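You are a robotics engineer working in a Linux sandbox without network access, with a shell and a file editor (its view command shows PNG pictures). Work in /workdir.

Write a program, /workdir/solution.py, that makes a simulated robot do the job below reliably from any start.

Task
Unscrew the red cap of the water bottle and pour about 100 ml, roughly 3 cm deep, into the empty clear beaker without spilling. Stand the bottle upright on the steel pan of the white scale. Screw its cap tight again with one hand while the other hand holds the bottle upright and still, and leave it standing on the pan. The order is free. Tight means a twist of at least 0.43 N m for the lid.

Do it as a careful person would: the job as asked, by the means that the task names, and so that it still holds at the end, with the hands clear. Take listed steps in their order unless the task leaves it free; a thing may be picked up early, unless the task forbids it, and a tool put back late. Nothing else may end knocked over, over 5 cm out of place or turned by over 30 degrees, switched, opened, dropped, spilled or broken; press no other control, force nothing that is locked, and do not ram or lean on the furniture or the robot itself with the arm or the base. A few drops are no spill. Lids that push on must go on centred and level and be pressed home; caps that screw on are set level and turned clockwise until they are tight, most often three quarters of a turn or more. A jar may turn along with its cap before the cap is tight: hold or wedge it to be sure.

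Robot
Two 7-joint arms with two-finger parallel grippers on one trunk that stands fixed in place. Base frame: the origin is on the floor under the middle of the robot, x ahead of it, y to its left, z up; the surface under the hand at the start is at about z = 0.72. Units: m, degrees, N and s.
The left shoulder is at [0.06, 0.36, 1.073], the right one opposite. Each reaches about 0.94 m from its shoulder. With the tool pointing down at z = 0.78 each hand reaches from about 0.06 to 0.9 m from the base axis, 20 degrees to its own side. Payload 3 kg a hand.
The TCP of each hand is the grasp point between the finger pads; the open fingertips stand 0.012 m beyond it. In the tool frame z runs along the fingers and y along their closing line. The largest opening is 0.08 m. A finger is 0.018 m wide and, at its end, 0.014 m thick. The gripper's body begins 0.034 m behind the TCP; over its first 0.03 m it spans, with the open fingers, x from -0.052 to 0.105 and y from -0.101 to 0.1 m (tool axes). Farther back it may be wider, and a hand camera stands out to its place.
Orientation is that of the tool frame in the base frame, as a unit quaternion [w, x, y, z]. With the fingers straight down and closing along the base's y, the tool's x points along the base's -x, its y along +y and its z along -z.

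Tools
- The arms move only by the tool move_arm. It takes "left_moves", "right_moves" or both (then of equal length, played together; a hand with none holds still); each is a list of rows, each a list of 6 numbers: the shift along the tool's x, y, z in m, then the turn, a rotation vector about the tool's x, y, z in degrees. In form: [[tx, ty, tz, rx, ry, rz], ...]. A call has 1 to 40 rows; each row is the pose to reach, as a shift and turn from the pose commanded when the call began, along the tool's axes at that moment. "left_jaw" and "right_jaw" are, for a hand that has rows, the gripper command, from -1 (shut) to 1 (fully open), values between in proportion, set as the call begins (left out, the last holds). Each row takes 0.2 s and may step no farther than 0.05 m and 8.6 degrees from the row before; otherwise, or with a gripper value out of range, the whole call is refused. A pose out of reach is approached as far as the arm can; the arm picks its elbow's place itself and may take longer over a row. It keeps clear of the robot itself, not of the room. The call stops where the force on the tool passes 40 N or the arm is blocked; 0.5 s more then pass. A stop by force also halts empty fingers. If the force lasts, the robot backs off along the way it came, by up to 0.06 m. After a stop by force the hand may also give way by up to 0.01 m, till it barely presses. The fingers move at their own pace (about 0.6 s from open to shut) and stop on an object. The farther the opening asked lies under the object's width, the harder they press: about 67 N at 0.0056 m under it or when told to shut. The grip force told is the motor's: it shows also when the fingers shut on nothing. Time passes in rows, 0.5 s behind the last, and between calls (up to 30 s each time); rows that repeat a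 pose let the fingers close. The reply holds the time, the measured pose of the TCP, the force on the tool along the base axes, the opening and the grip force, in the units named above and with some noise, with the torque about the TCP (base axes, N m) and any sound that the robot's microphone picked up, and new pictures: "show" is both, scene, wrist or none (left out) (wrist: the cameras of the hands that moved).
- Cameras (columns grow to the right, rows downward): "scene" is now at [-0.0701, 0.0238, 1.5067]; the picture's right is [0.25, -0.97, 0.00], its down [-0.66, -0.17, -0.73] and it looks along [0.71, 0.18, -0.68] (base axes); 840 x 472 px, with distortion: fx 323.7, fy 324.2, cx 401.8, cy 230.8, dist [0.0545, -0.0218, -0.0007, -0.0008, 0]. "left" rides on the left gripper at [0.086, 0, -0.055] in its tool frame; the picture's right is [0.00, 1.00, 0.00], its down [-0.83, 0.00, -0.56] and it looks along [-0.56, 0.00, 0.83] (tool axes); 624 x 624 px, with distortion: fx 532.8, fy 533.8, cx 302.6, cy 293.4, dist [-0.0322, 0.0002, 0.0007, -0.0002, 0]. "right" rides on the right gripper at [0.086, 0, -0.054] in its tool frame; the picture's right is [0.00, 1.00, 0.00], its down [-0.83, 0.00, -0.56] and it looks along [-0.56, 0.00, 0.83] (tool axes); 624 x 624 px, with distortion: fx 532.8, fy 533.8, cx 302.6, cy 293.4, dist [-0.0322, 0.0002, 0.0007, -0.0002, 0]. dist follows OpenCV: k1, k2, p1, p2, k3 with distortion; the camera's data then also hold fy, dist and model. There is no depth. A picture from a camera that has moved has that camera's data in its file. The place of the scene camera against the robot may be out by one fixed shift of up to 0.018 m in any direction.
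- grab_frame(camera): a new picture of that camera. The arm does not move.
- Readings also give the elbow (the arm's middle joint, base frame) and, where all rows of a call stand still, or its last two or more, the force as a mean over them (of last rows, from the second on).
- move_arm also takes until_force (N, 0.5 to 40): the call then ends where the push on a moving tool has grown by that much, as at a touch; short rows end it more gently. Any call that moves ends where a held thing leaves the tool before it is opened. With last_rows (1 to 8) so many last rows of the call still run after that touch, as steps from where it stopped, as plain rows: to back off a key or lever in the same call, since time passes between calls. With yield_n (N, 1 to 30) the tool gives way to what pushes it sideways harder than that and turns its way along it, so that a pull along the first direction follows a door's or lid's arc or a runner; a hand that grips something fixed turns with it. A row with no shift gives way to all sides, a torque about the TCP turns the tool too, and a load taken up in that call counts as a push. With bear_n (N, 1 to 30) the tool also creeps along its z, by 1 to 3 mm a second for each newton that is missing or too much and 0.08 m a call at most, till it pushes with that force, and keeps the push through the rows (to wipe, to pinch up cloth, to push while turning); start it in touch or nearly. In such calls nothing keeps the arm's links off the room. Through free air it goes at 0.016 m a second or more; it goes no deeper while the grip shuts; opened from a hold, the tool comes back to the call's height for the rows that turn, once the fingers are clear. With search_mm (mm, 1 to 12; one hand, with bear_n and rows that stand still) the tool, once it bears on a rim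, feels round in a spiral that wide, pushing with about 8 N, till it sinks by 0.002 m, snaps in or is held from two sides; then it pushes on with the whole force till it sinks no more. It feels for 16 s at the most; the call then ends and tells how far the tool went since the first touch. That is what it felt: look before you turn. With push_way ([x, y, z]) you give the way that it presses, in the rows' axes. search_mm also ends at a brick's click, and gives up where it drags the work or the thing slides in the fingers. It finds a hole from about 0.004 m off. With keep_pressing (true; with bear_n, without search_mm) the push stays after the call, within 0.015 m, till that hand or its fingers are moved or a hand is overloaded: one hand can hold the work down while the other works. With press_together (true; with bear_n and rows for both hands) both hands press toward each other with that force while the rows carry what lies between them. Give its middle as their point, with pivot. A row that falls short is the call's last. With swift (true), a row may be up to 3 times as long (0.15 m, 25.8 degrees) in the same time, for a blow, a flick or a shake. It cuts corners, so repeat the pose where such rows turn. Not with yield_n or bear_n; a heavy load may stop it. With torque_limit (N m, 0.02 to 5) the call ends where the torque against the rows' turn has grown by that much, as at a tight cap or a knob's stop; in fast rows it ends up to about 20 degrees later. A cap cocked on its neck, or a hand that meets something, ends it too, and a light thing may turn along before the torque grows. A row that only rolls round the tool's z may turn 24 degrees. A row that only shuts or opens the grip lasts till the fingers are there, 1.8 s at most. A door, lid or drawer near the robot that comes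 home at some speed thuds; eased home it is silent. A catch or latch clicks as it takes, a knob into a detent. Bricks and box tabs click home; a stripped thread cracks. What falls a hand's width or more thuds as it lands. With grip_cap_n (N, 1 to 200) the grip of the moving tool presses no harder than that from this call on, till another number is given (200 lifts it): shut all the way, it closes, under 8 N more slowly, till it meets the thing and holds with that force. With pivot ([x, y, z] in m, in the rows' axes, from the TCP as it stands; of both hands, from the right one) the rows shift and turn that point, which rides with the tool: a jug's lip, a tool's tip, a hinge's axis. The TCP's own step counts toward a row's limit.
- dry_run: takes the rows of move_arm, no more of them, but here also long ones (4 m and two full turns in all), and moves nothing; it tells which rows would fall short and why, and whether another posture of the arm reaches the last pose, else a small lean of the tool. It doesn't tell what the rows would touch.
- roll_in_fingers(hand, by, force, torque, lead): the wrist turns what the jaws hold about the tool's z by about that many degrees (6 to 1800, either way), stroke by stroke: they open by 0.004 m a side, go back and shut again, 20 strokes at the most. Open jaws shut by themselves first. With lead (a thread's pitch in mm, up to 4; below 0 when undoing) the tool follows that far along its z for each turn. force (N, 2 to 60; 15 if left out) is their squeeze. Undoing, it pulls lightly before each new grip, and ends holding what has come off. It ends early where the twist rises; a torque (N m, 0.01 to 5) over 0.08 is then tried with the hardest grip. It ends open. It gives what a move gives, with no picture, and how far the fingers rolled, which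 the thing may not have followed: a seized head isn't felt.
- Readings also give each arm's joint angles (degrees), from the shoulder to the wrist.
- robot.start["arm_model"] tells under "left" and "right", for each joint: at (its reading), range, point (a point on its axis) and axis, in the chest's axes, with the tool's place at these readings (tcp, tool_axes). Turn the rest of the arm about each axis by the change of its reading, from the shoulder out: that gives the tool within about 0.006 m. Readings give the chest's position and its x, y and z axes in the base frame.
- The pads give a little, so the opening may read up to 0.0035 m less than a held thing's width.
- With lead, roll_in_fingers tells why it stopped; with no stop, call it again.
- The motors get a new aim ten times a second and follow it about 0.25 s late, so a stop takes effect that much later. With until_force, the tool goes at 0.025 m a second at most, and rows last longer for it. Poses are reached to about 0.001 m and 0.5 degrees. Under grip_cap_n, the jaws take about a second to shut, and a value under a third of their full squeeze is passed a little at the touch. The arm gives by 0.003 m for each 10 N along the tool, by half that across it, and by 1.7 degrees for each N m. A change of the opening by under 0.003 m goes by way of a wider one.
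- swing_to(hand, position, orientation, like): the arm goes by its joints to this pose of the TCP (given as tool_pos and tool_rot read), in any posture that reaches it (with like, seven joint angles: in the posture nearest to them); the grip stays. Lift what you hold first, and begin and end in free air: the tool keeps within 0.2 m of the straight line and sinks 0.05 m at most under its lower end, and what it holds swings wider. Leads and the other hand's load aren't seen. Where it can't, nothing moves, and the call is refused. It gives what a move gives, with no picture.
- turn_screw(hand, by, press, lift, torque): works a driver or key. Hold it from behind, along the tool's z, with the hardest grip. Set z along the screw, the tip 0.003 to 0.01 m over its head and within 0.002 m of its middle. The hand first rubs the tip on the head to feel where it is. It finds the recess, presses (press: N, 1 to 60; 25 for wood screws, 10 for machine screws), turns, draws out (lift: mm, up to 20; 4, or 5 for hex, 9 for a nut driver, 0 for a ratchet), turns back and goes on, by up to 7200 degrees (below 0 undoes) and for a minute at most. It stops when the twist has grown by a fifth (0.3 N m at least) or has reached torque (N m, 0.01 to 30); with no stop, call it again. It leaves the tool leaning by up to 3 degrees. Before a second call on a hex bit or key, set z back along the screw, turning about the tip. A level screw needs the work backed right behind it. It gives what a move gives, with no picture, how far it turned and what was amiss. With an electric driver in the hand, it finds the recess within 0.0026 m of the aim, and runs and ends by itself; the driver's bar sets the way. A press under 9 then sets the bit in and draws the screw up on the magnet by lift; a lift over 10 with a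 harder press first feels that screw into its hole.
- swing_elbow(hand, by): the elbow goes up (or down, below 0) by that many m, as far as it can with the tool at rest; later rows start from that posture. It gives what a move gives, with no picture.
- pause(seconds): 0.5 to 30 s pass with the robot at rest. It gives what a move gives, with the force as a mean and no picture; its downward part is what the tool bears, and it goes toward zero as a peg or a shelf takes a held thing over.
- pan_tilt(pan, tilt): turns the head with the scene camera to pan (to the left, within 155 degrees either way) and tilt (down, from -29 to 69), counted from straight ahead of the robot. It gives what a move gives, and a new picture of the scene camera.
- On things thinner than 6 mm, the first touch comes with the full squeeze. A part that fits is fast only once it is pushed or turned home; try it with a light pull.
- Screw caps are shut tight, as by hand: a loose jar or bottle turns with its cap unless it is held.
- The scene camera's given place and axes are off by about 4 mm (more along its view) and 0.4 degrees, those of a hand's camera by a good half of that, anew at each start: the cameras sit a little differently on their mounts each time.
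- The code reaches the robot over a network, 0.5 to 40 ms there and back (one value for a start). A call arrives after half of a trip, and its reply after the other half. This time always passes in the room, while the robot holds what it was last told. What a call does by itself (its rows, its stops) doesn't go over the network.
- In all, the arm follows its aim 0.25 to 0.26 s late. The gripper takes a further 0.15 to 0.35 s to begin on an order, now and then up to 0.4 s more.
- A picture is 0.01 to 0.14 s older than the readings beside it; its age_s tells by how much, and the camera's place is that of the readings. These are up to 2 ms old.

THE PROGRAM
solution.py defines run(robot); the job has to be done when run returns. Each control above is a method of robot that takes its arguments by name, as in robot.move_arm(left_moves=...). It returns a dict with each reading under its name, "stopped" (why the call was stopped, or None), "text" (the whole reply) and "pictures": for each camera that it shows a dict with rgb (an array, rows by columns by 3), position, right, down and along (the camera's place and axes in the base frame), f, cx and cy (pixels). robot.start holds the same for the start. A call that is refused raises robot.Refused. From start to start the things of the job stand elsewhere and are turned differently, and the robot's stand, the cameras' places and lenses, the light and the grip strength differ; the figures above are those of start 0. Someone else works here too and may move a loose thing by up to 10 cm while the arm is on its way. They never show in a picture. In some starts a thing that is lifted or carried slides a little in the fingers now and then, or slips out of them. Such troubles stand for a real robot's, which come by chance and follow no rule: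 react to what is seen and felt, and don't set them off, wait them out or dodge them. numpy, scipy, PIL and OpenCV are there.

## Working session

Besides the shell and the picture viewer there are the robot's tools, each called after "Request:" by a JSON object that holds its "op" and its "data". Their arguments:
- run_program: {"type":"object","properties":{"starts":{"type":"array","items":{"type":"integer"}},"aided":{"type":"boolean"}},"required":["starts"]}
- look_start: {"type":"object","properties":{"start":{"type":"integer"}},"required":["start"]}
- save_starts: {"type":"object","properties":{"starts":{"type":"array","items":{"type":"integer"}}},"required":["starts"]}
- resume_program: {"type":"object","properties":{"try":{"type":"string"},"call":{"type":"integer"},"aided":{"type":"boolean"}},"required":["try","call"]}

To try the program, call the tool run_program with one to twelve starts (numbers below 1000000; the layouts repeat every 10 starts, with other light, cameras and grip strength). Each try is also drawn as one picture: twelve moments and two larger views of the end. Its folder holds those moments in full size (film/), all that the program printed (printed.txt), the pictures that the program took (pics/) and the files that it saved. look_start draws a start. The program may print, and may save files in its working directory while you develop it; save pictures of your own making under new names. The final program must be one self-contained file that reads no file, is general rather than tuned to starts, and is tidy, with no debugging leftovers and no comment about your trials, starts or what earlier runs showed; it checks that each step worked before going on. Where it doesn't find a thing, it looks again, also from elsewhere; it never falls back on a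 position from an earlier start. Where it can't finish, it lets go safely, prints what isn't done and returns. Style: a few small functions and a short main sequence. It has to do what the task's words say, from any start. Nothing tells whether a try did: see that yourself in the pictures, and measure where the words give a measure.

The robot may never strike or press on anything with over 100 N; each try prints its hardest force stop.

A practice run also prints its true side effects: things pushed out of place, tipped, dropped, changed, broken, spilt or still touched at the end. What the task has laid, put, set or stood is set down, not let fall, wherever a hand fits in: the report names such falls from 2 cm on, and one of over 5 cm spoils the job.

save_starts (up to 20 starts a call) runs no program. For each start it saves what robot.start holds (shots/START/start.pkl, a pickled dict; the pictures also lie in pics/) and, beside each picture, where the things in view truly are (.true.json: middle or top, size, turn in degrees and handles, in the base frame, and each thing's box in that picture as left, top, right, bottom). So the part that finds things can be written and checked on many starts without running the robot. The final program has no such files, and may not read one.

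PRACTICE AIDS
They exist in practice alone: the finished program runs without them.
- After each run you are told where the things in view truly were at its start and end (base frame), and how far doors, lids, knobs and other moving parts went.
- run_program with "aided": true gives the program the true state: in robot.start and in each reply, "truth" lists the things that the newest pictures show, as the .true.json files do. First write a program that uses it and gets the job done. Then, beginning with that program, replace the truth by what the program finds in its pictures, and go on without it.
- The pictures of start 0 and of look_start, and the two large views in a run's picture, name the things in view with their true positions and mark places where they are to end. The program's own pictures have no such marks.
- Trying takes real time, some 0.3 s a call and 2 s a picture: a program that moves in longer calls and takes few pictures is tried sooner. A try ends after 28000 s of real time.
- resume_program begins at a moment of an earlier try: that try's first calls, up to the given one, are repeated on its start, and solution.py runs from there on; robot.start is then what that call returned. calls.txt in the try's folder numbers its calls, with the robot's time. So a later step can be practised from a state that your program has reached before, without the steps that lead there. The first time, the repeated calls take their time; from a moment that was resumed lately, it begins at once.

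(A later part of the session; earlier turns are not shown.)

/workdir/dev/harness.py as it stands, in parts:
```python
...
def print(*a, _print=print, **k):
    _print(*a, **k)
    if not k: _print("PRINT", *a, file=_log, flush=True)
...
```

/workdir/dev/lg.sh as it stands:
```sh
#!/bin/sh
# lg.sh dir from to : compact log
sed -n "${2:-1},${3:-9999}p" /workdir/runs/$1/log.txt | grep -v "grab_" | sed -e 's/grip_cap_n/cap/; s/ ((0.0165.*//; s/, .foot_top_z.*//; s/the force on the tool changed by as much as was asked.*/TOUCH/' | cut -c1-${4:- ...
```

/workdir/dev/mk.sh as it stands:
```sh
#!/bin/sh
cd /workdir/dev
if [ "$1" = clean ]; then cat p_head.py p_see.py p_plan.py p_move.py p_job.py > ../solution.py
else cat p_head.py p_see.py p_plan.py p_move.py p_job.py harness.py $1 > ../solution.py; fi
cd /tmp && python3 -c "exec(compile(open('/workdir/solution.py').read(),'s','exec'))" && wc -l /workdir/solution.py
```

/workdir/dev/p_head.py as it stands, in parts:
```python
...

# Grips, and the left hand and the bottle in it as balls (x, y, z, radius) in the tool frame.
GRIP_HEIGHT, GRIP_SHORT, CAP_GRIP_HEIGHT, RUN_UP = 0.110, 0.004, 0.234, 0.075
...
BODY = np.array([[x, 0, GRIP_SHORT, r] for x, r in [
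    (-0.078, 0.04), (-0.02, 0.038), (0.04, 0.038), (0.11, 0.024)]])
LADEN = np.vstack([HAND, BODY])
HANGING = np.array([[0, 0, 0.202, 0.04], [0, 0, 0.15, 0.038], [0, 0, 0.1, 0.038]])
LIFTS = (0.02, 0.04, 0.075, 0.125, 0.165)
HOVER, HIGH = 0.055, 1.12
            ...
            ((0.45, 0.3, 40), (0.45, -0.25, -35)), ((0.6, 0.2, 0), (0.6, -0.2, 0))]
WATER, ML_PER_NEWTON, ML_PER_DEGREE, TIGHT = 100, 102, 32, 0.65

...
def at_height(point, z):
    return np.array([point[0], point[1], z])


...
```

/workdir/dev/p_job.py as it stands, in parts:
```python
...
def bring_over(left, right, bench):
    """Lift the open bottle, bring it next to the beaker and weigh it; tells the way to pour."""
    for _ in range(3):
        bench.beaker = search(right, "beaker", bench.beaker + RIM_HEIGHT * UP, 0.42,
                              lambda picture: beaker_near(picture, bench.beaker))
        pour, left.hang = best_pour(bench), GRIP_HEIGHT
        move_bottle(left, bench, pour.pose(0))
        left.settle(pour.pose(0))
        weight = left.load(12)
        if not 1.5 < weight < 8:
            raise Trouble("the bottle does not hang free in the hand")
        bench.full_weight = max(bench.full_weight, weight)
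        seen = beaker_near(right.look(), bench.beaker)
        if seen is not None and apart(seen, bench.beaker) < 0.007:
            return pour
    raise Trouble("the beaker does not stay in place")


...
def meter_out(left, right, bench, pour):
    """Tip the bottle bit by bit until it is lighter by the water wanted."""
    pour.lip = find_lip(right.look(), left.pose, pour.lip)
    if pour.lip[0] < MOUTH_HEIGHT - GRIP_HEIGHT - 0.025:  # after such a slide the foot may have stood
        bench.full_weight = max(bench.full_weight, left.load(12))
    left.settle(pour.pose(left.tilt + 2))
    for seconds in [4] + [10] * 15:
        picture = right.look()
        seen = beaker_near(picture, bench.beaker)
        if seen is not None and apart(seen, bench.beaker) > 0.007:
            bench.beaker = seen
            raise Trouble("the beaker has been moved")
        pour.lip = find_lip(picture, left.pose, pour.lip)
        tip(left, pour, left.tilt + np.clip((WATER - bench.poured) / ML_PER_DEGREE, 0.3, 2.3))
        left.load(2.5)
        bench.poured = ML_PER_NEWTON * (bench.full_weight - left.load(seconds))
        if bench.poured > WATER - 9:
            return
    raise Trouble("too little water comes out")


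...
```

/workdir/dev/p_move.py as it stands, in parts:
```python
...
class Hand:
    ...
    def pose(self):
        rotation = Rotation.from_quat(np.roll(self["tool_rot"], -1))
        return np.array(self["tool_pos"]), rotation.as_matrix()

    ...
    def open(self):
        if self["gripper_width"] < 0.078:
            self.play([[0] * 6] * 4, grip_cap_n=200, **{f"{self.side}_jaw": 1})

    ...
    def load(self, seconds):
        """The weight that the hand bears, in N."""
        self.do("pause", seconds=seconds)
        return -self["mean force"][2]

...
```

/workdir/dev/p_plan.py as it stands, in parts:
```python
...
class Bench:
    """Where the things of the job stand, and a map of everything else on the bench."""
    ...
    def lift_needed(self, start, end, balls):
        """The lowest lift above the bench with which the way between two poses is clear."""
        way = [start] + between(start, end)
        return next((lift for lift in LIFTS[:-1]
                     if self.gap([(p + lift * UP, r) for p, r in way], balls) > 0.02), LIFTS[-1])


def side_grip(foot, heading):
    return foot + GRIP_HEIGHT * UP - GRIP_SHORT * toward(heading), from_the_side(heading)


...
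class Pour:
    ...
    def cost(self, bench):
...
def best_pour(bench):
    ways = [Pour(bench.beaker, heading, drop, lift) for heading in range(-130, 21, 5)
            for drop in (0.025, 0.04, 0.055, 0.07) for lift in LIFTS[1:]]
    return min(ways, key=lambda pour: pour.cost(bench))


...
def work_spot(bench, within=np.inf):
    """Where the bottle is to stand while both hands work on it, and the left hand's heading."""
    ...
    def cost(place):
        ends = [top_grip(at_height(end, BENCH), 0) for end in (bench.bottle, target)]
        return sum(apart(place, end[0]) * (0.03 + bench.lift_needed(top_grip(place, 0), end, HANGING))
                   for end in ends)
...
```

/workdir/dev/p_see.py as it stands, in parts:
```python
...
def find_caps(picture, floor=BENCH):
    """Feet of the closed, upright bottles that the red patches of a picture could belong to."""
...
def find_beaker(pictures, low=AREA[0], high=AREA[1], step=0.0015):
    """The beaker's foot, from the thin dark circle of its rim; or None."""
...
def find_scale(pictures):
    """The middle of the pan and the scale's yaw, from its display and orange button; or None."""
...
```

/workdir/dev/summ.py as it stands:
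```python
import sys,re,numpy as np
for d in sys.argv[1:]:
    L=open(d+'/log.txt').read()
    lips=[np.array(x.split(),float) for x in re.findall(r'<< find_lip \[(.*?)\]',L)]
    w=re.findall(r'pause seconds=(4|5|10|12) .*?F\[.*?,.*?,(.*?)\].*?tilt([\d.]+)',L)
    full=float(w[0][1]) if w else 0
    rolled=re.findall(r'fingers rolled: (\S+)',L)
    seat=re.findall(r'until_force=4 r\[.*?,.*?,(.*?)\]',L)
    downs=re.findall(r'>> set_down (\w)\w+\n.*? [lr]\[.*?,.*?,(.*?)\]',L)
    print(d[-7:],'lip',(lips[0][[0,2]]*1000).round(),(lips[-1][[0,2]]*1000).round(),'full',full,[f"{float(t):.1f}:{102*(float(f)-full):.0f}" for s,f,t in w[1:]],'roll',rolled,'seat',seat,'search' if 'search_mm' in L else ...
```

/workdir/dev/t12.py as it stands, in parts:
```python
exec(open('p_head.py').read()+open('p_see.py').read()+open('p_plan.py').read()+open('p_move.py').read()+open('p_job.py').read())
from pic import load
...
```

```bash
cd /workdir/dev; python3 summ.py ../runs/046_* | cut -c1-230; n=$(grep -n ">> bring_over" ../runs/046_start72/log.txt | head -1 | cut -d: -f1); ./lg.sh 046_start72 $n $((n+125)) 150 | grep -v "TRUE lid\|<< find_bottle"; python3 depth.py ../runs/046_*
```

```text
start72 lip [130.   9.] [130.   9.] full 5.94 ['0.1:-932', '89.7:-900', '92.0:-845', '92.6:-799'] roll ['-360.0', '262.0'] seat ['0.9573']  [('l', '0.9549'), ('l', '0.8672'), ('l', '0.8336'), ('r', '0.9938')] None: 4 heard [] ['PR
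start73 lip [134.  -0.] [134.   0.] full -3.24 ['89.1:18', '91.3:83', '92.0:100'] roll ['-360.0', '262.0'] seat ['0.973'] search [('l', '0.9542'), ('l', '0.8295'), ('r', '0.9944')] None: 1 heard [] []
start74 lip [134.   7.] [134.   7.] full -3.17 ['89.5:33', '91.6:90', '92.0:101'] roll ['-360.0', '261.0'] seat ['0.9587']  [('l', '0.8301'), ('r', '0.993')] None: 1 heard [] []
start75 lip [130.   2.] [130.   2.] full -3.23 ['88.6:1', '90.7:65', '92.0:100'] roll ['-340.0', '267.0'] seat ['0.9582']  [('l', '0.8299'), ('r', '0.9934')] None: 1 heard [] []
start76 lip [134.   4.] [134.   4.] full -3.2 ['88.9:-2', '91.5:72', '92.4:105'] roll ['-330.0', '261.0'] seat ['0.9573']  [('l', '0.9542'), ('l', '0.8299'), ('r', '0.9941')] None: 4 heard [] []
start77 lip [133.   3.] [133.   3.] full -3.18 ['89.3:27', '91.6:84', '92.1:109'] roll ['-370.0', '261.0'] seat ['0.9578']  [('l', '0.9543'), ('l', '0.8302'), ('r', '0.9944')] None: 1 heard [] []
start78 lip [131.   5.] [131.   6.] full -3.28 ['89.1:18', '91.4:92'] roll ['-360.0', '246.0'] seat ['0.9572']  [('l', '0.955'), ('l', '0.8307'), ('r', '0.9939')] None: 3 heard [] []
start79 lip [126.   0.] [126.   1.] full -3.25 ['89.4:29', '91.9:103'] roll ['-360.0', '261.0'] seat ['0.9731'] search [('l', '0.9538'), ('l', '0.8305'), ('r', '0.9943')] None: 1 heard [] []
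start80 lip [130.   2.] [130.   2.] full -3.25 ['89.1:19', '91.6:103'] roll ['-370.0', '252.0'] seat ['0.9568']  [('l', '0.9551'), ('l', '0.8324'), ('r', '0.994')] None: 1 heard [] []
start81 lip [132.  11.] [132.  10.] full -3.22 ['88.9:18', '91.2:84', '91.7:99'] roll ['-370.0', '262.0'] seat ['0.957']  [('l', '0.8298'), ('r', '0.9939')] None: 1 heard [] []
start82 lip [134.   2.] [134.   2.] full -3.27 ['89.2:33', '91.5:104'] roll ['-360.0', '270.0'] seat ['0.9568']  [('l', '0.9543'), ('l', '0.8302'), ('r', '0.9943')] None: 3 heard [] []
start83 lip [133.  10.] [133.   9.] full -3.18 ['89.7:27', '91.8:87', '92.3:107'] roll ['-360.0', '246.0'] seat ['0.9573']  [('l', '0.9539'), ('l', '0.8401'), ('r', '0.9936')] None: 1 heard [] []
>> bring_over left right
>> search right beaker [0.7905 0.1545 0.814 ] 0.42
42 t116 move_ R=5 r[0.5554,0.136,1.0867] F[-0.03,-0.35,-0.09] w0.0335/21 q[11,37,48,76,-27,80,-202]
43 t119 move_ R=12 r[0.554,0.1369,1.0844] F[-0.2,0.5,0.8] w0.0335/22 q[27,30,25,77,-12,76,-55]
44 t121 move_ R=11 r[0.7105,-0.0172,1.0841] F[0.56,0.0,-0.43] w0.0335/21 q[16,32,15,74,-4,68,-35]
<< beaker_near [0.7915 0.1525 0.72  ]
<< search [0.7915 0.1525 0.72  ]
>> move_bottle left ([0.6544 0.0427 0.905 ],arr)
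46 t126 move_ L=17 l[0.653,0.0425,0.906] F[0.1,0.29,2.22] w0.072/22 q[-10,37,32,121,141,58,1]
      TRUE ter bottle [0.655 0.04  0.881] -106.0 1
47 t127 move_ L=3 l[0.6548,0.0418,0.9059] F[-1.74,0.32,4.69] w0.0718/21 q[-10,37,32,121,142,58,1]
      TRUE ter bottle [0.657 0.039 0.881] -105.0 1
48 t128 move_ L=3 l[0.6546,0.0421,0.9056] F[-2.13,-0.31,5.74] w0.0718/22 q[-10,37,32,121,141,58,1]
49 t141 pause seconds=12 l[0.655,0.0423,0.9056] F[-1.92,-0.68,5.94] w0.0718/21 tilt0.16
PRINT While trying to pour the water: the bottle does not hang free in the hand.
>> let_go left right
>> put_back left
>> move_bottle left ([0.5527 0.1422 0.83  ],arr)
50 t144 move_ L=13 l[0.5532,0.1442,0.9036] F[-0.25,0.04,-2.97] w0.0718/21 q[-22,26,26,137,108,72,14]
      TRUE ter bottle [0.555 0.14  0.879] -125.0 2
>> set_down left
51 t147 move_ L=30 until_force=3 l[0.5539,0.1437,0.8672] F[0.3,1.1,-1.0] w0.0718/21 q[-21,33,24,135,106,72,10] !! stopped in row 14 (left hand): TOUCH
      TRUE ter bottle [0.556 0.139 0.842] -125.0 2
52 t149 move_ L=4 cap=200 L_jaw=1 l[0.5539,0.1437,0.8671] F[0.11,-0.17,-0.05] w0.0799/0 q[-21,33,24,135,106,72,10]
      TRUE ter bottle [0.557 0.136 0.841] -125.0 0
53 t154 move_ R=23 r[0.36,-0.5223,1.1216] F[-0.19,-0.62,-0.43] w0.0335/21 q[-17,-40,-10,147,-6,72,-22]
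54 t156 move_ L=7 l[0.5295,0.2118,0.8676] F[-0.29,0.27,0.06] w0.0799/0 q[-26,30,20,139,98,78,11]
55 t158 move_ L=10 l[0.528,0.2125,1.1218] F[0.27,-0.4,0.56] w0.0799/0 q[-27,-14,21,148,103,83,45]
56 t161 swing  l[0.3595,0.5202,1.1202] F[-0.3,0.3,0.5] w0.0799/0 q[-30,-40,1,148,1,72,-29]
>> pour_the_water left right
>> take_hold left right
>> come_beside left right
<< work_spot ([0.5545 0.1404 0.72  ],-70)
57 t166 swing  l[0.5277,0.2149,1.1201] F[0.9,1.2,-0.2] w0.0799/0 q[-27,-13,22,148,103,84,44]
58 t167 move_ L=5 l[0.5269,0.2151,1.0388] F[0.16,-0.01,-0.55] w0.0799/0 q[-27,-1,22,148,102,83,32]
60 t170 move_ L=11 l[0.5266,0.2145,0.8321] F[0.26,0.14,-0.33] w0.0799/0 q[-26,36,18,136,98,78,7]
>> measure_bottle right
61 t176 move_ R=26 r[0.5553,0.1444,1.0313] F[0.45,0.12,-0.43] w0.0335/21 q[22,34,31,81,-18,70,20]
62 t177 move_ R=3 r[0.5538,0.14,1.01] F[0.24,0.0,-0.37] w0.0335/22 q[22,34,31,84,-19,67,20]
64 t181 move_ R=17 r[0.5562,0.1385,1.0098] F[-0.21,-0.01,0.11] w0.0335/21 q[12,39,44,83,-28,69,-65]
>> grip_body left [0.5568 0.136  0.72  ] -70
66 t182 move_ L=3 l[0.5287,0.2157,0.8305] F[0.11,0.29,0.06] w0.0799/0 q[-26,37,18,136,97,78,7]
67 t183 move_ L=3 l[0.5288,0.2146,0.8295] F[-0.09,0.02,-0.21] w0.0799/0 q[-26,37,18,136,97,78,7]
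68 t187 move_ L=17 until_force=3 l[0.5561,0.14,0.8289] F[0.4,-0.3,-0.6] w0.0799/0 q[-20,40,23,131,106,73,6]
69 t188 move_ L=3 l[0.5548,0.1395,0.8306] F[-0.36,0.15,0.06] w0.0799/0 q[-20,40,23,131,106,72,6]
70 t191 move_ L=9 cap=24 L_jaw=-1 l[0.555,0.1395,0.8308] F[0.25,0.03,0.14] w0.0717/20 q[-20,40,23,131,106,72,7]
>> bring_over left right
>> search right beaker [0.7915 0.1525 0.814 ] 0.42
71 t195 move_ R=15 r[0.7109,-0.0157,1.0826] F[0.45,-0.4,-0.02] w0.0335/21 q[2,36,35,74,-16,69,-30]
<< beaker_near [0.7915 0.1525 0.72  ]
<< search [0.7915 0.1525 0.72  ]
>> move_bottle left ([0.6544 0.0427 0.905 ],arr)
73 t199 move_ L=17 l[0.6543,0.0433,0.9044] F[0.34,-0.37,-2.81] w0.0705/19 q[-10,37,32,121,141,58,1]
      TRUE ter bottle [0.658 0.038 0.913] -99.0 0
74 t212 pause seconds=12 l[0.6543,0.0434,0.9044] F[-0.09,-0.01,-3.2] w0.0705/20 tilt0.11
<< beaker_near [0.7915 0.1525 0.72  ]
<< bring_over Pour(h=-50,drop=0.04,lift=0.075)
76 t217 move_ L=21 l[0.689,0.0706,0.8543] F[-0.02,-0.07,-3.1] w0.0706/20 q[-24,54,42,112,130,50,80]
      TRUE ter bottle [0.7   0.071 0.855] -56.0 85
>> meter_out left right Pour(h=-50,drop=0.04,lift=0.075)
<< find_lip [ 0.1296 -0.013   0.0091]
78 t218 move_ L=3 l[0.6884,0.0784,0.8609] F[0.36,0.55,-2.94] w0.0706/20 q[-25,53,43,112,129,50,83]
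      TRUE ter bottle [0.699 0.079 0.862] -54.0 87
<< beaker_near None
<< find_lip [ 0.1299 -0.013   0.0095]
>> tip left Pour(h=-50,drop=0.04,lift=0.075) 89.5
80 t219 move_ L=3 pivot=(0.1299,-0.013,0.009523) l[0.6884,0.0795,0.8655] F[-0.3,1.0,-3.0] w0.0706/20 tilt88.98 q[-26,52,44,113,129,50,85]
      TRUE ter bottle [0.699 0.08  0.866] -52.0 89
81 t220 move_ L=3 pivot=(0.1299,-0.013,0.009523) l[0.6874,0.079,0.8655] F[-0.1,-0.1,-3.9] w0.0706/20 tilt89.00 q[-26,52,44,113,129,50,85]
82 t221 move_ L=3 pivot=(0.1299,-0.013,0.009523) l[0.689,0.0781,0.8659] F[0.1,0.5,-3.1] w0.0706/20 tilt89.26 q[-26,52,44,113,129,50,85]
83 t222 move_ L=3 pivot=(0.1299,-0.013,0.009523) l[0.6881,0.0793,0.8672] F[-0.7,0.4,-4.0] w0.0706/20 tilt89.74 q[-26,52,44,113,129,50,85]
84 t225 pause seconds=2.5 l[0.688,0.0792,0.8671] F[-0.05,0.01,-3.03] w0.0706/20 tilt89.74
85 t230 pause seconds=4 l[0.688,0.0792,0.8671] F[0.16,0.06,-2.88] w0.0706/20 tilt89.66
<< beaker_near None
<< find_lip [ 0.1299 -0.013   0.009 ]
>> tip left Pour(h=-50,drop=0.04,lift=0.075) 91.77
87 t231 move_ L=3 pivot=(0.1299,-0.013,0.009004) l[0.6886,0.0788,0.8707] F[-1.0,-1.0,-2.8] w0.0706/21 tilt91.00 q[-26,52,44,113,129,50,86]
      TRUE ter bottle [0.7  0.08 0.87] -49.0 91
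88 t232 move_ L=3 pivot=(0.1299,-0.013,0.009004) l[0.6886,0.0789,0.8717] F[0.5,-0.6,-1.8] w0.0705/20 tilt91.54 q[-26,52,44,113,129,50,87]
89 t233 move_ L=3 pivot=(0.1299,-0.013,0.009004) l[0.6886,0.0789,0.8712] F[-0.8,0.0,-2.1] w0.0705/20 tilt91.54 q[-26,52,44,113,129,50,87]
90 t234 move_ L=3 pivot=(0.1299,-0.013,0.009004) l[0.6886,0.0788,0.8724] F[-0.4,-0.3,-2.1] w0.0705/20 tilt91.97 q[-26,52,45,113,129,49,88]
      TRUE ter bottle [0.7   0.08  0.872] -48.0 92
91 t238 pause seconds=2.5 l[0.6886,0.0788,0.8723] F[-0.12,0.06,-2.49] w0.0705/20 tilt92.05
92 t248 pause seconds=10 l[0.6885,0.0788,0.8724] F[-0.03,-0.01,-2.34] w0.0705/20 tilt91.97
<< beaker_near None
<< find_lip [ 0.1302 -0.013   0.0094]
>> tip left Pour(h=-50,drop=0.04,lift=0.075) 92.36
94 t249 move_ L=3 pivot=(0.1302,-0.013,0.00942) l[0.6884,0.0798,0.8733] F[0.0,0.7,-2.6] w0.0705/20 tilt91.97 q[-26,52,45,113,129,49,88]
95 t250 move_ L=3 pivot=(0.1302,-0.013,0.00942) l[0.6888,0.0799,0.8735] F[-0.7,-0.8,-2.2] w0.0705/20 tilt92.60 q[-27,52,45,113,129,50,88]
96 t253 pause seconds=2.5 l[0.6889,0.08,0.8736] F[0.13,-0.16,-2.02] w0.0705/20 tilt92.60
97 t264 pause seconds=10 l[0.6889,0.08,0.8736] F[0.0,0.02,-1.89] w0.0705/20 tilt92.60
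98 t269 move_ L=22 l[0.6515,0.0482,0.9077] F[0.18,0.38,-2.36] w0.0703/20 q[-11,36,32,122,141,58,2]
      TRUE ter bottle [0.656 0.043 0.917] -98.0 1
>> put_back left
>> move_bottle left ([0.5554 0.1397 0.83  ],arr)
99 t272 move_ L=12 l[0.557,0.1399,0.9088] F[-0.39,0.41,-1.56] w0.0703/20 q[-22,26,27,137,108,72,14]
      TRUE ter bottle [0.559 0.134 0.918] -119.0 0
>> set_down left
100 t278 move_ L=31 until_force=3 l[0.5589,0.1406,0.8336] F[-0.7,0.1,-2.2] w0.0696/21 q[-20,40,24,131,105,72,7] !! stopped in row 27 (left hand): TOUC
      TRUE ter bottle [0.561 0.134 0.842] -116.0 1
101 t279 move_ L=4 cap=200 L_jaw=1 l[0.5582,0.1399,0.8333] F[0.13,-0.09,-0.22] w0.0801/0 q[-20,40,24,131,105,72,7]
      TRUE ter bottle [0.562 0.135 0.841] -116.0 0
>> persist left right
>> close_the_bottle left right
>> take_hold left right
skip ../runs/046_start79 279 70
```

View /tmp/m.png

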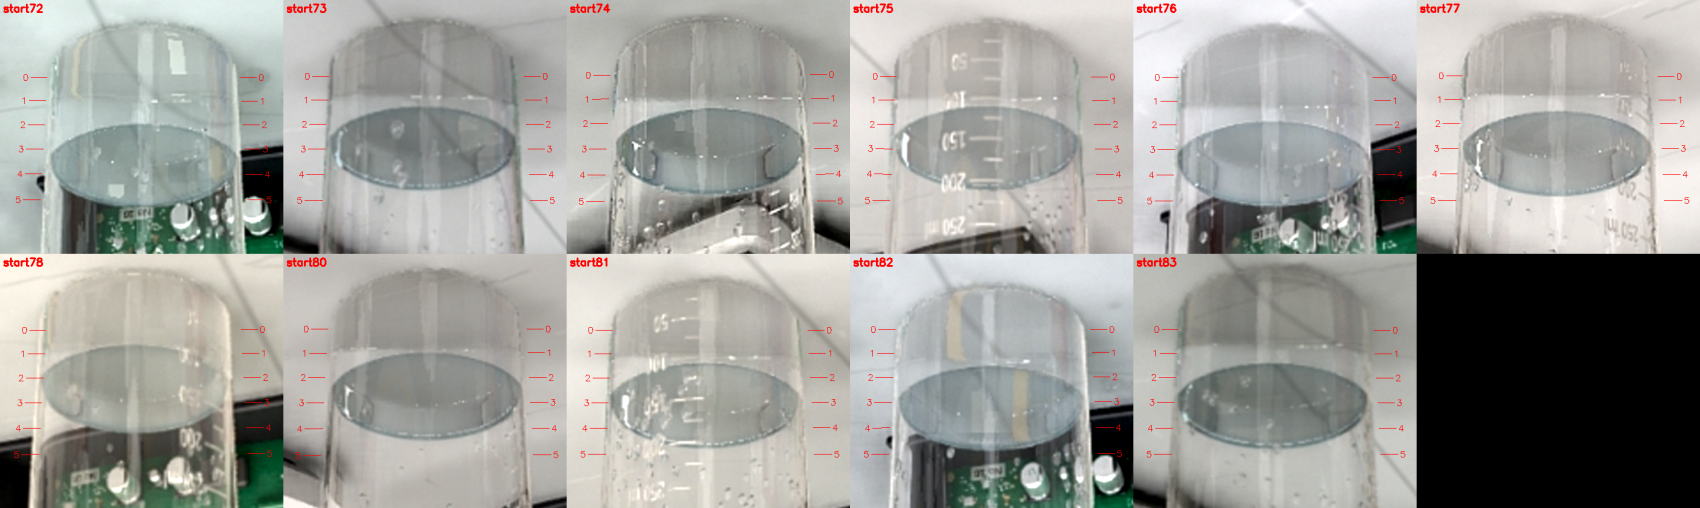

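```bash
cd /workdir/dev; cat rnd.py | cut -c1-200; cat > t13.py <<'E'
import sys,pickle,glob,time
exec(open('p_head.py').read()+open('p_see.py').read()+open('p_plan.py').read()+open('p_move.py').read()+open('p_job.py').read())
from pic import load
np.set_printoptions(precision=3,suppress=True)
for d in sorted(glob.glob('../runs/046_*'),key=lambda d:(d[-1],d))[:]:
    P=[load(f) for f in sorted(glob.glob(d+'/pics/*t.png'))[2:6]]
    t=time.process_time()
    b=Bench(P,np.median([f for p in P for f in find_caps(p)],axis=0),find_beaker(P),find_scale(P[::-1]))
    foot,h=work_spot(b); p=best_pour(b); g=side_grip(foot,h); e=p.pose(0)
    print(d[-2:],foot[:2],h,'| pour',p.heading,p.drop,p.lift,'cost %.1f'%p.cost(b),'carry',b.lift_needed(g,(at_height(e[0],g[0][2]),e[1]),LADEN),'cpu %.1f'%(time.process_time()-t))
E
python3 t13.py; cp p_head.py /tmp/p_head_old.py; python3 - <<'E'
s=open('p_head.py').read()
s=s.replace("""    (-0.078, 0.04), (-0.02, 0.038), (0.04, 0.038), (0.11, 0.024)]])""","""    (-0.1, 0.038), (-0.06, 0.038), (-0.01, 0.038), (0.04, 0.038), (0.11, 0.024)]])""")
s=s.replace("LIFTS = (0.02, 0.04, 0.075, 0.125, 0.165)","LIFTS = (0.02, 0.04, 0.07, 0.09, 0.125, 0.145, 0.165, 0.185)")
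s=s.replace("WATER, ML_PER_NEWTON, ML_PER_DEGREE, TIGHT = 100, 102, 32, 0.65","WATER, ENOUGH, ML_PER_NEWTON, ML_PER_DEGREE = 100, 87, 102, 32\nTIGHT = 0.65")
s=s.replace("# Grips, and the left hand and the bottle in it as balls (x, y, z, radius) in the tool frame.","# Grips, and the left hand and the bottle in it as balls (x, y, z, radius) in the tool frame;\n# the lowest ball leaves room for the bottle to slide down in the fingers.")
open('p_head.py','w').write(s)
s=open('p_job.py').read()
s=s.replace("bench.poured > WATER - 9","bench.poured > ENOUGH").replace("left.load(12)","left.load(18)").replace("[4] + [10] * 15","[4] + [14] * 15")
open('p_job.py','w').write(s)
E
echo; python3 t13.py
```

```text
import sys
exec(open('mock.py').read().split("if __name__")[0])
rng=np.random.default_rng(int(sys.argv[1])); _Bench=Bench
for it in range(int(sys.argv[2])):
    l=rng.integers(10); m=Mock(l); b0=_Bench(m.pics,m.B,m.K,(m.P,m.yaw)); f=b0.front
    def clear(p): return b0.from_clutter[tuple(((p[:2]-AREA[0])/b0.STEP).astype(int))]
    while True:
        B=np.array([f+rng.uniform(.06,.45),rng.uniform(-.06,.38),BENCH]); K=np.array([f+rng.uniform(.1,.46),rng.uniform(-.08,.2),BENCH]); P=np.array([f+rng.uniform(.14,.42),rng.uniform(-.3,0),BENCH+PA
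        b0.pan=P; b0.scale_yaw=yaw=rng.uniform(-180,180)
        corners=P+np.array([[x,y,0] for x in(-.085,0,.085) for y in(-.14,-.03,.08)])@turn(UP,yaw).T
        if clear(B)>.06 and clear(K)>.05 and min(map(clear,corners))>0 and corners[:,0].min()>f and apart(B,K)>.15 and b0.from_scale(B)>.07 and b0.from_scale(K)>.06: break
    m.B,m.K,m.P,m.yaw=B,K,P,yaw; b0.bottle,b0.beaker=B.copy(),K.copy()
    Bench=lambda *a: b0
    print('case',it,'layout',l,'front',round(f,2),'B',B[:2],'K',K[:2],'P',P[:2],flush=True)
    p=best_pour(b0); print('   pour',p.heading,p.drop,p.lift,round(p.cost(b0),1))
    go(m)
80 [0.451 0.1  ] -80 | pour -80 0.025 0.04 cost 1.9 carry 0.02 cpu 4.9
81 [0.452 0.104] -80 | pour -70 0.025 0.04 cost 1.9 carry 0.02 cpu 4.3
72 [0.555 0.14 ] -70 | pour -50 0.04 0.075 cost 3.0 carry 0.075 cpu 4.9
82 [0.539 0.14 ] -70 | pour -50 0.04 0.075 cost 3.0 carry 0.075 cpu 5.0
73 [0.459 0.22 ] -70 | pour -75 0.025 0.04 cost 2.0 carry 0.02 cpu 4.5
83 [0.455 0.22 ] -70 | pour -75 0.025 0.04 cost 2.0 carry 0.02 cpu 4.4
74 [0.486 0.152] -70 | pour -95 0.025 0.04 cost 1.9 carry 0.02 cpu 5.3
75 [ 0.483 -0.031] -80 | pour -65 0.025 0.04 cost 2.0 carry 0.02 cpu 4.8
76 [ 0.431 -0.04 ] -80 | pour -75 0.025 0.04 cost 1.9 carry 0.02 cpu 4.7
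77 [0.451 0.1  ] -80 | pour -80 0.025 0.04 cost 1.8 carry 0.02 cpu 4.7
78 [0.635 0.02 ] -70 | pour -60 0.025 0.075 cost 2.9 carry 0.075 cpu 5.8
79 [0.383 0.24 ] -90 | pour -110 0.025 0.04 cost 2.1 carry 0.02 cpu 4.3

80 [0.451 0.1  ] -80 | pour -80 0.025 0.04 cost 1.9 carry 0.02 cpu 5.7
81 [0.452 0.104] -80 | pour -70 0.025 0.04 cost 1.9 carry 0.02 cpu 5.5
72 [0.555 0.14 ] -70 | pour -50 0.04 0.09 cost 3.1 carry 0.09 cpu 6.2
82 [0.539 0.14 ] -70 | pour -50 0.04 0.09 cost 3.1 carry 0.09 cpu 6.2
73 [0.459 0.22 ] -70 | pour -75 0.025 0.04 cost 2.0 carry 0.02 cpu 6.3
83 [0.455 0.22 ] -70 | pour -75 0.025 0.04 cost 2.0 carry 0.02 cpu 5.7
74 [0.486 0.152] -70 | pour -95 0.025 0.04 cost 1.9 carry 0.02 cpu 6.5
75 [ 0.483 -0.031] -80 | pour -65 0.025 0.04 cost 2.0 carry 0.02 cpu 7.1
76 [ 0.431 -0.04 ] -80 | pour -75 0.025 0.04 cost 1.9 carry 0.02 cpu 6.5
77 [0.451 0.08 ] -80 | pour -80 0.025 0.04 cost 1.8 carry 0.02 cpu 5.9
78 [0.635 0.02 ] -70 | pour -60 0.025 0.09 cost 3.0 carry 0.09 cpu 6.9
79 [0.383 0.24 ] -90 | pour -110 0.025 0.04 cost 2.1 carry 0.02 cpu 5.7
```

```bash
cd /workdir/dev; nproc; (python3 mock.py all 0 1 2 3 4 > /tmp/a1 2>&1 & python3 mock.py all 5 6 7 8 9 > /tmp/a2 2>&1 & python3 mock.py ev 0 3 4 5 6 7 9 10 > /tmp/a3 2>&1 & wait); cat /tmp/a1 /tmp/a2 /tmp/a3 | grep -c "^Done"; cat /tmp/a1 /tmp/a2 /tmp/a3 | grep -i "not done\|error\|short" | cut -c1-200; ./mk.sh clean; awk 'length>105{print FNR": "length}' ../solution.py; sed -n 18,48p ../solution.py
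```

```text
2
18
875 /workdir/solution.py
# Sizes in m; heights count from the foot of each thing. Red parts are (radius, height) circles.
BODY_WIDTH, CAP_WIDTH, MOUTH_HEIGHT, MOUTH_RADIUS = 0.068, 0.034, 0.243, 0.013
RING = [(0.0158, 0.2225)]
CAP = [(0.0170, 0.2190), (0.0177, 0.2245), (0.0177, 0.2440), (0.0155, 0.2465)]
RIM_HEIGHT, RIM_RADIUS = 0.094, 0.0345
PAN_HEIGHT, CLUTTER_HEIGHT = 0.040, 0.135
DISPLAY = np.array([-0.031, -0.112, 0.0])

# Grips, and the left hand and the bottle in it as balls (x, y, z, radius) in the tool frame;
# the lowest ball leaves room for the bottle to slide down in the fingers.
GRIP_HEIGHT, GRIP_SHORT, CAP_GRIP_HEIGHT, RUN_UP = 0.110, 0.004, 0.234, 0.075
HAND = np.array([[0, y, z, r] for y, z, r in [
    (-0.045, -0.005, 0.018), (0.045, -0.005, 0.018), (-0.072, -0.065, 0.036), (0.072, -0.065, 0.036),
    (0, -0.07, 0.05), (0, -0.14, 0.055), (0, -0.2, 0.065), (0, -0.26, 0.055)]]
    + [[0.085, 0, -0.06, 0.028]])
BODY = np.array([[x, 0, GRIP_SHORT, r] for x, r in [
    (-0.1, 0.038), (-0.06, 0.038), (-0.01, 0.038), (0.04, 0.038), (0.11, 0.024)]])
LADEN = np.vstack([HAND, BODY])
HANGING = np.array([[0, 0, 0.202, 0.04], [0, 0, 0.15, 0.038], [0, 0, 0.1, 0.038]])
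LIFTS = (0.02, 0.04, 0.07, 0.09, 0.125, 0.145, 0.165, 0.185)
HOVER, HIGH = 0.055, 1.12
INWARD = {"left": -1, "right": 1}
TOP_POSTURE, SIDE_POSTURE = [0, 0, 0, 110, 0, 70, 0], [-25, -15, 25, 150, 100, 85, 45]
STATIONS = [((0.31, 0.26, 0), (0.31, -0.16, 0)), ((0.66, 0.42, -90), (0.66, -0.28, 90)),
            ((0.45, 0.3, 40), (0.45, -0.25, -35)), ((0.6, 0.2, 0), (0.6, -0.2, 0))]
WATER, ENOUGH, ML_PER_NEWTON, ML_PER_DEGREE = 100, 87, 102, 32
TIGHT = 0.65


class Trouble(Exception):
    """A step did not work out."""
```

Request:
{"op": "run_program", "data": {"starts": [84,85,86,87,88,89,90,91,92,93,94,95]}}

```text
start 84: the program ran to its end; ended at 317 s after 98 calls; force stops 0; side effects: none; picture: runs/047_start84/film.png
truly, at the start (base frame, m): deionised water bottle middle [0.484, 0.151, 0.841], turned -57.0 degrees; lab beaker middle [0.447, -0.051, 0.767], turned 105.0 degrees; top of the scale pan top [0.602, -0.196, 0.76], turned 86.0 degrees; lid middle [0.484, 0.151, 0.955], turned -57.0 degrees; scale tare button middle [0.715, -0.152, 0.759], slid to -0.0 (shut 0.0, open 0.004); scale pan middle [0.602, -0.196, 0.757], slid to 0.0002 (shut 0.0, open 0.004); counting scale middle [0.632, -0.198, 0.738], turned 86.0 degrees; circuit board middle [0.785, 0.01, 0.784], turned -90.0 degrees; circuit board middle [0.825, 0.01, 0.784], turned -90.0 degrees; relay middle [0.64, 0.429, 0.739], turned -92.0 degrees; relay middle [0.661, -0.398, 0.738], turned -90.0 degrees; relay middle [0.872, -0.198, 0.737], turned -90.0 degrees; stock bin middle [0.665, 0.455, 0.782], turned -90.0 degrees; circuit board middle [0.865, 0.01, 0.784], turned -90.0 degrees; circuit board middle [0.87, -0.25, 0.73], turned -90.0 degrees; relay middle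 [0.635, 0.483, 0.739], turned -100.0 degrees
truly, at the end (base frame, m): deionised water bottle middle [0.6, -0.198, 0.881], turned -93.0 degrees; lab beaker middle [0.447, -0.051, 0.767], turned 105.0 degrees; top of the scale pan top [0.602, -0.196, 0.76], turned 86.0 degrees; lid middle [0.6, -0.198, 0.995], turned 178.0 degrees
truly, parts that move: scale tare button slides from 0 (shut) to 4 (open) mm: -0 at the start, -0 to -0 on the way, -0 at the end; scale pan slides from 0 (shut) to 4 (open) mm: 0.2 at the start, 0.2 to 0.5 on the way, 0.5 at the end
Done, with 96 ml poured by weight.

start 85: the program ran to its end; ended at 317 s after 103 calls; force stops 0; side effects: none; picture: runs/047_start85/film.png
truly, at the start (base frame, m): deionised water bottle middle [0.484, -0.032, 0.841], turned -39.0 degrees; lab beaker middle [0.664, 0.086, 0.767], turned -102.0 degrees; top of the scale pan top [0.601, -0.223, 0.76], turned 4.0 degrees; lid middle [0.484, -0.032, 0.955], turned -39.0 degrees; scale pan middle [0.601, -0.223, 0.757], slid to 0.0002 (shut 0.0, open 0.004); counting scale middle [0.603, -0.253, 0.738], turned 4.0 degrees; scale tare button middle [0.661, -0.329, 0.759], slid to -0.0 (shut 0.0, open 0.004); relay middle [0.69, 0.379, 0.739], turned -92.0 degrees; stock bin middle [0.715, 0.405, 0.782], turned -90.0 degrees
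truly, at the end (base frame, m): deionised water bottle middle [0.605, -0.222, 0.881], turned -58.0 degrees; lab beaker middle [0.664, 0.086, 0.767], turned -103.0 degrees; top of the scale pan top [0.601, -0.223, 0.76], turned 4.0 degrees; lid middle [0.605, -0.222, 0.995], turned -151.0 degrees
truly, parts that move: scale pan slides from 0 (shut) to 4 (open) mm: 0.2 at the start, 0.2 to 0.5 on the way, 0.5 at the end; scale tare button slides from 0 (shut) to 4 (open) mm: -0 at the start, -0 to -0 on the way, -0 at the end
While trying to open the bottle: the fingers do not get round the bottle.
Done, with 94 ml poured by weight.

start 86: the program ran to its end; ended at 330 s after 106 calls; force stops 0; side effects: none; picture: runs/047_start86/film.png
truly, at the start (base frame, m): deionised water bottle middle [0.393, 0.248, 0.841], turned 61.0 degrees; lab beaker middle [0.585, -0.036, 0.767], turned -169.0 degrees; top of the scale pan top [0.547, -0.27, 0.76], turned -90.0 degrees; lid middle [0.393, 0.248, 0.955], turned 61.0 degrees; stock bin middle [0.715, 0.355, 0.782], turned -90.0 degrees; relay middle [0.685, 0.383, 0.739], turned -100.0 degrees; relay middle [0.69, 0.329, 0.739], turned -92.0 degrees; reject bin middle [0.725, 0.53, 0.782], turned -90.0 degrees; circuit board middle [0.671, -0.06, 0.784], turned -90.0 degrees; relay middle [0.765, 0.381, 0.739], turned -84.0 degrees; relay middle [0.77, 0.327, 0.739], turned -76.0 degrees; circuit board middle [0.711, -0.06, 0.784], turned -90.0 degrees; circuit board middle [0.751, -0.06, 0.784], turned -90.0 degrees
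truly, at the end (base frame, m): deionised water bottle middle [0.545, -0.274, 0.881], turned -4.0 degrees; lab beaker middle [0.585, -0.036, 0.767], turned -169.0 degrees; top of the scale pan top [0.547, -0.27, 0.76], turned -90.0 degrees; lid middle [0.545, -0.274, 0.995], turned -97.0 degrees; scale tare button middle [0.437, -0.322, 0.759], slid to -0.0 (shut 0.0, open 0.004); relay pocket tray middle [0.511, -0.53, 0.726], turned -90.0 degrees; relay middle [0.547, -0.468, 0.738], turned -90.0 degrees; relay middle [0.547, -0.592, 0.738], turned -90.0 degrees
truly, parts that move: scale tare button slides from 0 (shut) to 4 (open) mm: -0 at the start, -0 to -0 on the way, -0 at the end; scale pan slides from 0 (shut) to 4 (open) mm: 0.2 at the start, 0.2 to 0.5 on the way, 0.5 at the end
Done, with 105 ml poured by weight.

start 87: the program ran to its end; ended at 307 s after 98 calls; force stops 0; side effects: none; picture: runs/047_start87/film.png
truly, at the start (base frame, m): deionised water bottle middle [0.549, 0.3, 0.841], turned 138.0 degrees; lab beaker middle [0.544, -0.001, 0.767], turned -172.0 degrees; top of the scale pan top [0.686, -0.294, 0.76], turned -175.0 degrees; lid middle [0.549, 0.3, 0.955], turned 138.0 degrees; scale tare button middle [0.624, -0.189, 0.759], slid to -0.0 (shut 0.0, open 0.004); scale pan middle [0.686, -0.294, 0.757], slid to 0.0002 (shut 0.0, open 0.004); counting scale middle [0.683, -0.264, 0.738], turned -175.0 degrees
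truly, at the end (base frame, m): deionised water bottle middle [0.678, -0.295, 0.881], turned 73.0 degrees; lab beaker middle [0.544, -0.001, 0.767], turned -172.0 degrees; top of the scale pan top [0.686, -0.294, 0.76], turned -175.0 degrees; lid middle [0.678, -0.295, 0.995], turned -18.0 degrees
truly, parts that move: scale tare button slides from 0 (shut) to 4 (open) mm: -0 at the start, -0 to -0 on the way, -0 at the end; scale pan slides from 0 (shut) to 4 (open) mm: 0.2 at the start, 0.2 to 0.5 on the way, 0.5 at the end
Done, with 94 ml poured by weight.

start 88: the program ran to its end; ended at 318 s after 105 calls; force stops 0; side effects: none; picture: runs/047_start88/film.png
truly, at the start (base frame, m): deionised water bottle middle [0.572, 0.213, 0.841], turned 66.0 degrees; lab beaker middle [0.84, 0.059, 0.767], turned -148.0 degrees; top of the scale pan top [0.784, -0.191, 0.76], turned -108.0 degrees; lid middle [0.572, 0.213, 0.955], turned 66.0 degrees; scale tare button middle [0.664, -0.205, 0.759], slid to -0.0 (shut 0.0, open 0.004); scale pan middle [0.784, -0.191, 0.757], slid to 0.0002 (shut 0.0, open 0.004); counting scale middle [0.756, -0.181, 0.738], turned -108.0 degrees; relay middle [0.74, 0.429, 0.739], turned -92.0 degrees; stock bin middle [0.765, 0.455, 0.782], turned -90.0 degrees; relay middle [0.735, 0.483, 0.739], turned -100.0 degrees
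truly, at the end (base frame, m): deionised water bottle middle [0.786, -0.195, 0.881], turned 18.0 degrees; lab beaker middle [0.84, 0.059, 0.767], turned -148.0 degrees; top of the scale pan top [0.784, -0.191, 0.76], turned -108.0 degrees
truly, parts that move: scale tare button slides from 0 (shut) to 4 (open) mm: -0 at the start, -0 to -0 on the way, -0 at the end; scale pan slides from 0 (shut) to 4 (open) mm: 0.2 at the start, 0.2 to 0.5 on the way, 0.5 at the end
Done, with 97 ml poured by weight.

start 89: the program ran to its end; ended at 332 s after 115 calls; force stops 0; side effects: none; picture: runs/047_start89/film.png
truly, at the start (base frame, m): deionised water bottle middle [0.715, 0.212, 0.841], turned -115.0 degrees; lab beaker middle [0.413, 0.118, 0.767], turned -10.0 degrees; top of the scale pan top [0.527, -0.192, 0.76], turned -68.0 degrees; lid middle [0.715, 0.212, 0.955], turned -115.0 degrees; circuit board middle [0.643, 0.04, 0.784], turned -90.0 degrees; circuit board middle [0.683, 0.04, 0.784], turned -90.0 degrees; circuit board middle [0.723, 0.04, 0.784], turned -90.0 degrees; relay middle [0.73, -0.168, 0.737], turned -90.0 degrees; scale pan middle [0.527, -0.192, 0.757], slid to 0.0002 (shut 0.0, open 0.004); circuit board middle [0.728, -0.22, 0.73], turned -90.0 degrees; board rack middle [0.688, 0.04, 0.745], turned -90.0 degrees; counting scale middle [0.499, -0.203, 0.738], turned -68.0 degrees
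truly, at the end (base frame, m): deionised water bottle middle [0.525, -0.192, 0.881], turned -166.0 degrees; lab beaker middle [0.413, 0.118, 0.767], turned -10.0 degrees; top of the scale pan top [0.527, -0.192, 0.76], turned -68.0 degrees; lid middle [0.525, -0.192, 0.995], turned 104.0 degrees; relay middle [0.519, -0.492, 0.738], turned -90.0 degrees; relay pocket tray middle [0.483, -0.43, 0.726], turned -90.0 degrees; relay middle [0.498, -0.737, 0.769], turned -90.0 degrees; relay middle [0.519, -0.368, 0.738], turned -90.0 degrees; scale tare button middle [0.445, -0.282, 0.759], slid to -0.0 (shut 0.0, open 0.004)
truly, parts that move: scale pan slides from 0 (shut) to 4 (open) mm: 0.2 at the start, 0.2 to 0.5 on the way, 0.5 at the end; scale tare button slides from 0 (shut) to 4 (open) mm: -0 at the start, -0 to -0 on the way, -0 at the end
Done, with 104 ml poured by weight.

start 90: the program ran to its end; ended at 323 s after 108 calls; force stops 0; side effects: none; picture: runs/047_start90/film.png
truly, at the start (base frame, m): deionised water bottle middle [0.548, 0.213, 0.841], turned 55.0 degrees; lab beaker middle [0.543, 0.015, 0.767], turned 141.0 degrees; top of the scale pan top [0.489, -0.196, 0.76], turned 95.0 degrees; lid middle [0.548, 0.213, 0.955], turned 55.0 degrees; scale tare button middle [0.594, -0.134, 0.759], slid to -0.0 (shut 0.0, open 0.004); scale pan middle [0.489, -0.196, 0.757], slid to 0.0002 (shut 0.0, open 0.004); counting scale middle [0.519, -0.193, 0.738], turned 95.0 degrees; circuit board middle [0.747, 0.04, 0.784], turned -90.0 degrees
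truly, at the end (base frame, m): deionised water bottle middle [0.488, -0.197, 0.881], turned 7.0 degrees; lab beaker middle [0.543, 0.015, 0.767], turned 141.0 degrees; top of the scale pan top [0.489, -0.196, 0.76], turned 95.0 degrees; lid middle [0.488, -0.197, 0.995], turned -86.0 degrees
truly, parts that move: scale tare button slides from 0 (shut) to 4 (open) mm: -0 at the start, -0 to -0 on the way, -0 at the end; scale pan slides from 0 (shut) to 4 (open) mm: 0.2 at the start, 0.2 to 0.5 on the way, 0.5 at the end
Done, with 94 ml poured by weight.

start 91: the program ran to its end; ended at 290 s after 94 calls; force stops 0; side effects: none; picture: runs/047_start91/film.png
truly, at the start (base frame, m): deionised water bottle middle [0.452, 0.107, 0.841], turned 133.0 degrees; lab beaker middle [0.628, 0.016, 0.767], turned -100.0 degrees; top of the scale pan top [0.54, -0.258, 0.76], turned -175.0 degrees; lid middle [0.452, 0.107, 0.955], turned 133.0 degrees; scale tare button middle [0.478, -0.153, 0.759], slid to -0.0 (shut 0.0, open 0.004); scale pan middle [0.54, -0.258, 0.757], slid to 0.0002 (shut 0.0, open 0.004)
truly, at the end (base frame, m): deionised water bottle middle [0.539, -0.258, 0.881], turned 92.0 degrees; lab beaker middle [0.628, 0.016, 0.767], turned -100.0 degrees; top of the scale pan top [0.54, -0.258, 0.76], turned -175.0 degrees; lid middle [0.539, -0.258, 0.995], turned 5.0 degrees
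truly, parts that move: scale tare button slides from 0 (shut) to 4 (open) mm: -0 at the start, -0 to -0 on the way, -0 at the end; scale pan slides from 0 (shut) to 4 (open) mm: 0.2 at the start, 0.2 to 0.5 on the way, 0.5 at the end; loader magazine door turns from 0 (shut) to 90 (open) degrees: 0 at the start, 0 to 0 on the way, 0 at the end
Done, with 106 ml poured by weight.

start 92: the program ran to its end; ended at 342 s after 108 calls; force stops 0; side effects: none; picture: runs/047_start92/film.png
truly, at the start (base frame, m): deionised water bottle middle [0.572, 0.374, 0.841], turned -101.0 degrees; lab beaker middle [0.788, 0.154, 0.767], turned -15.0 degrees; top of the scale pan top [0.693, -0.005, 0.76], turned -79.0 degrees; lid middle [0.572, 0.374, 0.955], turned -101.0 degrees; scale tare button middle [0.595, -0.077, 0.759], slid to -0.0 (shut 0.0, open 0.004)
truly, at the end (base frame, m): deionised water bottle middle [0.691, -0.01, 0.881], turned -147.0 degrees; lab beaker middle [0.788, 0.154, 0.767], turned -15.0 degrees; top of the scale pan top [0.693, -0.005, 0.76], turned -79.0 degrees
truly, parts that move: scale tare button slides from 0 (shut) to 4 (open) mm: -0 at the start, -0 to -0 on the way, -0 at the end; scale pan slides from 0 (shut) to 4 (open) mm: 0.2 at the start, 0.2 to 0.5 on the way, 0.5 at the end
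Done, with 106 ml poured by weight.

start 93: the program ran to its end; ended at 357 s after 113 calls; force stops 0; side effects: none; picture: runs/047_start93/film.png
truly, at the start (base frame, m): deionised water bottle middle [0.519, 0.338, 0.841], turned 43.0 degrees; lab beaker middle [0.555, 0.148, 0.767], turned 173.0 degrees; top of the scale pan top [0.701, -0.061, 0.76], turned 111.0 degrees; lid middle [0.519, 0.338, 0.955], turned 43.0 degrees
truly, at the end (base frame, m): deionised water bottle middle [0.699, -0.066, 0.881], turned 4.0 degrees; lab beaker middle [0.555, 0.148, 0.767], turned 173.0 degrees; top of the scale pan top [0.701, -0.061, 0.76], turned 111.0 degrees
truly, parts that move: scale pan slides from 0 (shut) to 4 (open) mm: 0.2 at the start, 0.2 to 0.5 on the way, 0.5 at the end; scale tare button slides from 0 (shut) to 4 (open) mm: -0 at the start, -0 to -0 on the way, -0 at the end
Done, with 114 ml poured by weight.

start 94: the program ran to its end; ended at 299 s after 91 calls; force stops 0; side effects: none; picture: runs/047_start94/film.png
truly, at the start (base frame, m): deionised water bottle middle [0.484, 0.151, 0.841], turned -57.0 degrees; lab beaker middle [0.447, -0.051, 0.767], turned 105.0 degrees; top of the scale pan top [0.602, -0.196, 0.76], turned 86.0 degrees; lid middle [0.484, 0.151, 0.955], turned -57.0 degrees; scale pan middle [0.602, -0.196, 0.757], slid to 0.0002 (shut 0.0, open 0.004); counting scale middle [0.632, -0.198, 0.738], turned 86.0 degrees; scale tare button middle [0.715, -0.152, 0.759], slid to -0.0 (shut 0.0, open 0.004); relay middle [0.661, -0.398, 0.738], turned -90.0 degrees
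truly, at the end (base frame, m): deionised water bottle middle [0.603, -0.198, 0.881], turned -88.0 degrees; lab beaker middle [0.447, -0.051, 0.767], turned 105.0 degrees; top of the scale pan top [0.602, -0.196, 0.76], turned 86.0 degrees; lid middle [0.603, -0.198, 0.995], turned 168.0 degrees
truly, parts that move: scale pan slides from 0 (shut) to 4 (open) mm: 0.2 at the start, 0.2 to 0.5 on the way, 0.5 at the end; scale tare button slides from 0 (shut) to 4 (open) mm: -0 at the start, -0 to -0 on the way, -0 at the end
Done, with 92 ml poured by weight.

start 95: the program ran to its end; ended at 302 s after 95 calls; force stops 0; side effects: none; picture: runs/047_start95/film.png
truly, at the start (base frame, m): deionised water bottle middle [0.484, -0.032, 0.841], turned -39.0 degrees; lab beaker middle [0.664, 0.086, 0.767], turned -102.0 degrees; top of the scale pan top [0.601, -0.223, 0.76], turned 4.0 degrees; lid middle [0.484, -0.032, 0.955], turned -39.0 degrees; scale pan middle [0.601, -0.223, 0.757], slid to 0.0002 (shut 0.0, open 0.004); scale tare button middle [0.661, -0.329, 0.759], slid to -0.0 (shut 0.0, open 0.004); counting scale middle [0.603, -0.253, 0.738], turned 4.0 degrees
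truly, at the end (base frame, m): deionised water bottle middle [0.602, -0.221, 0.881], turned -60.0 degrees; lab beaker middle [0.664, 0.086, 0.767], turned -103.0 degrees; top of the scale pan top [0.601, -0.223, 0.76], turned 4.0 degrees; lid middle [0.602, -0.221, 0.995], turned -154.0 degrees
truly, parts that move: scale pan slides from 0 (shut) to 4 (open) mm: 0.2 at the start, 0.2 to 0.5 on the way, 0.5 at the end; scale tare button slides from 0 (shut) to 4 (open) mm: -0 at the start, -0 to -0 on the way, -0 at the end
Done, with 95 ml poured by weight.
```

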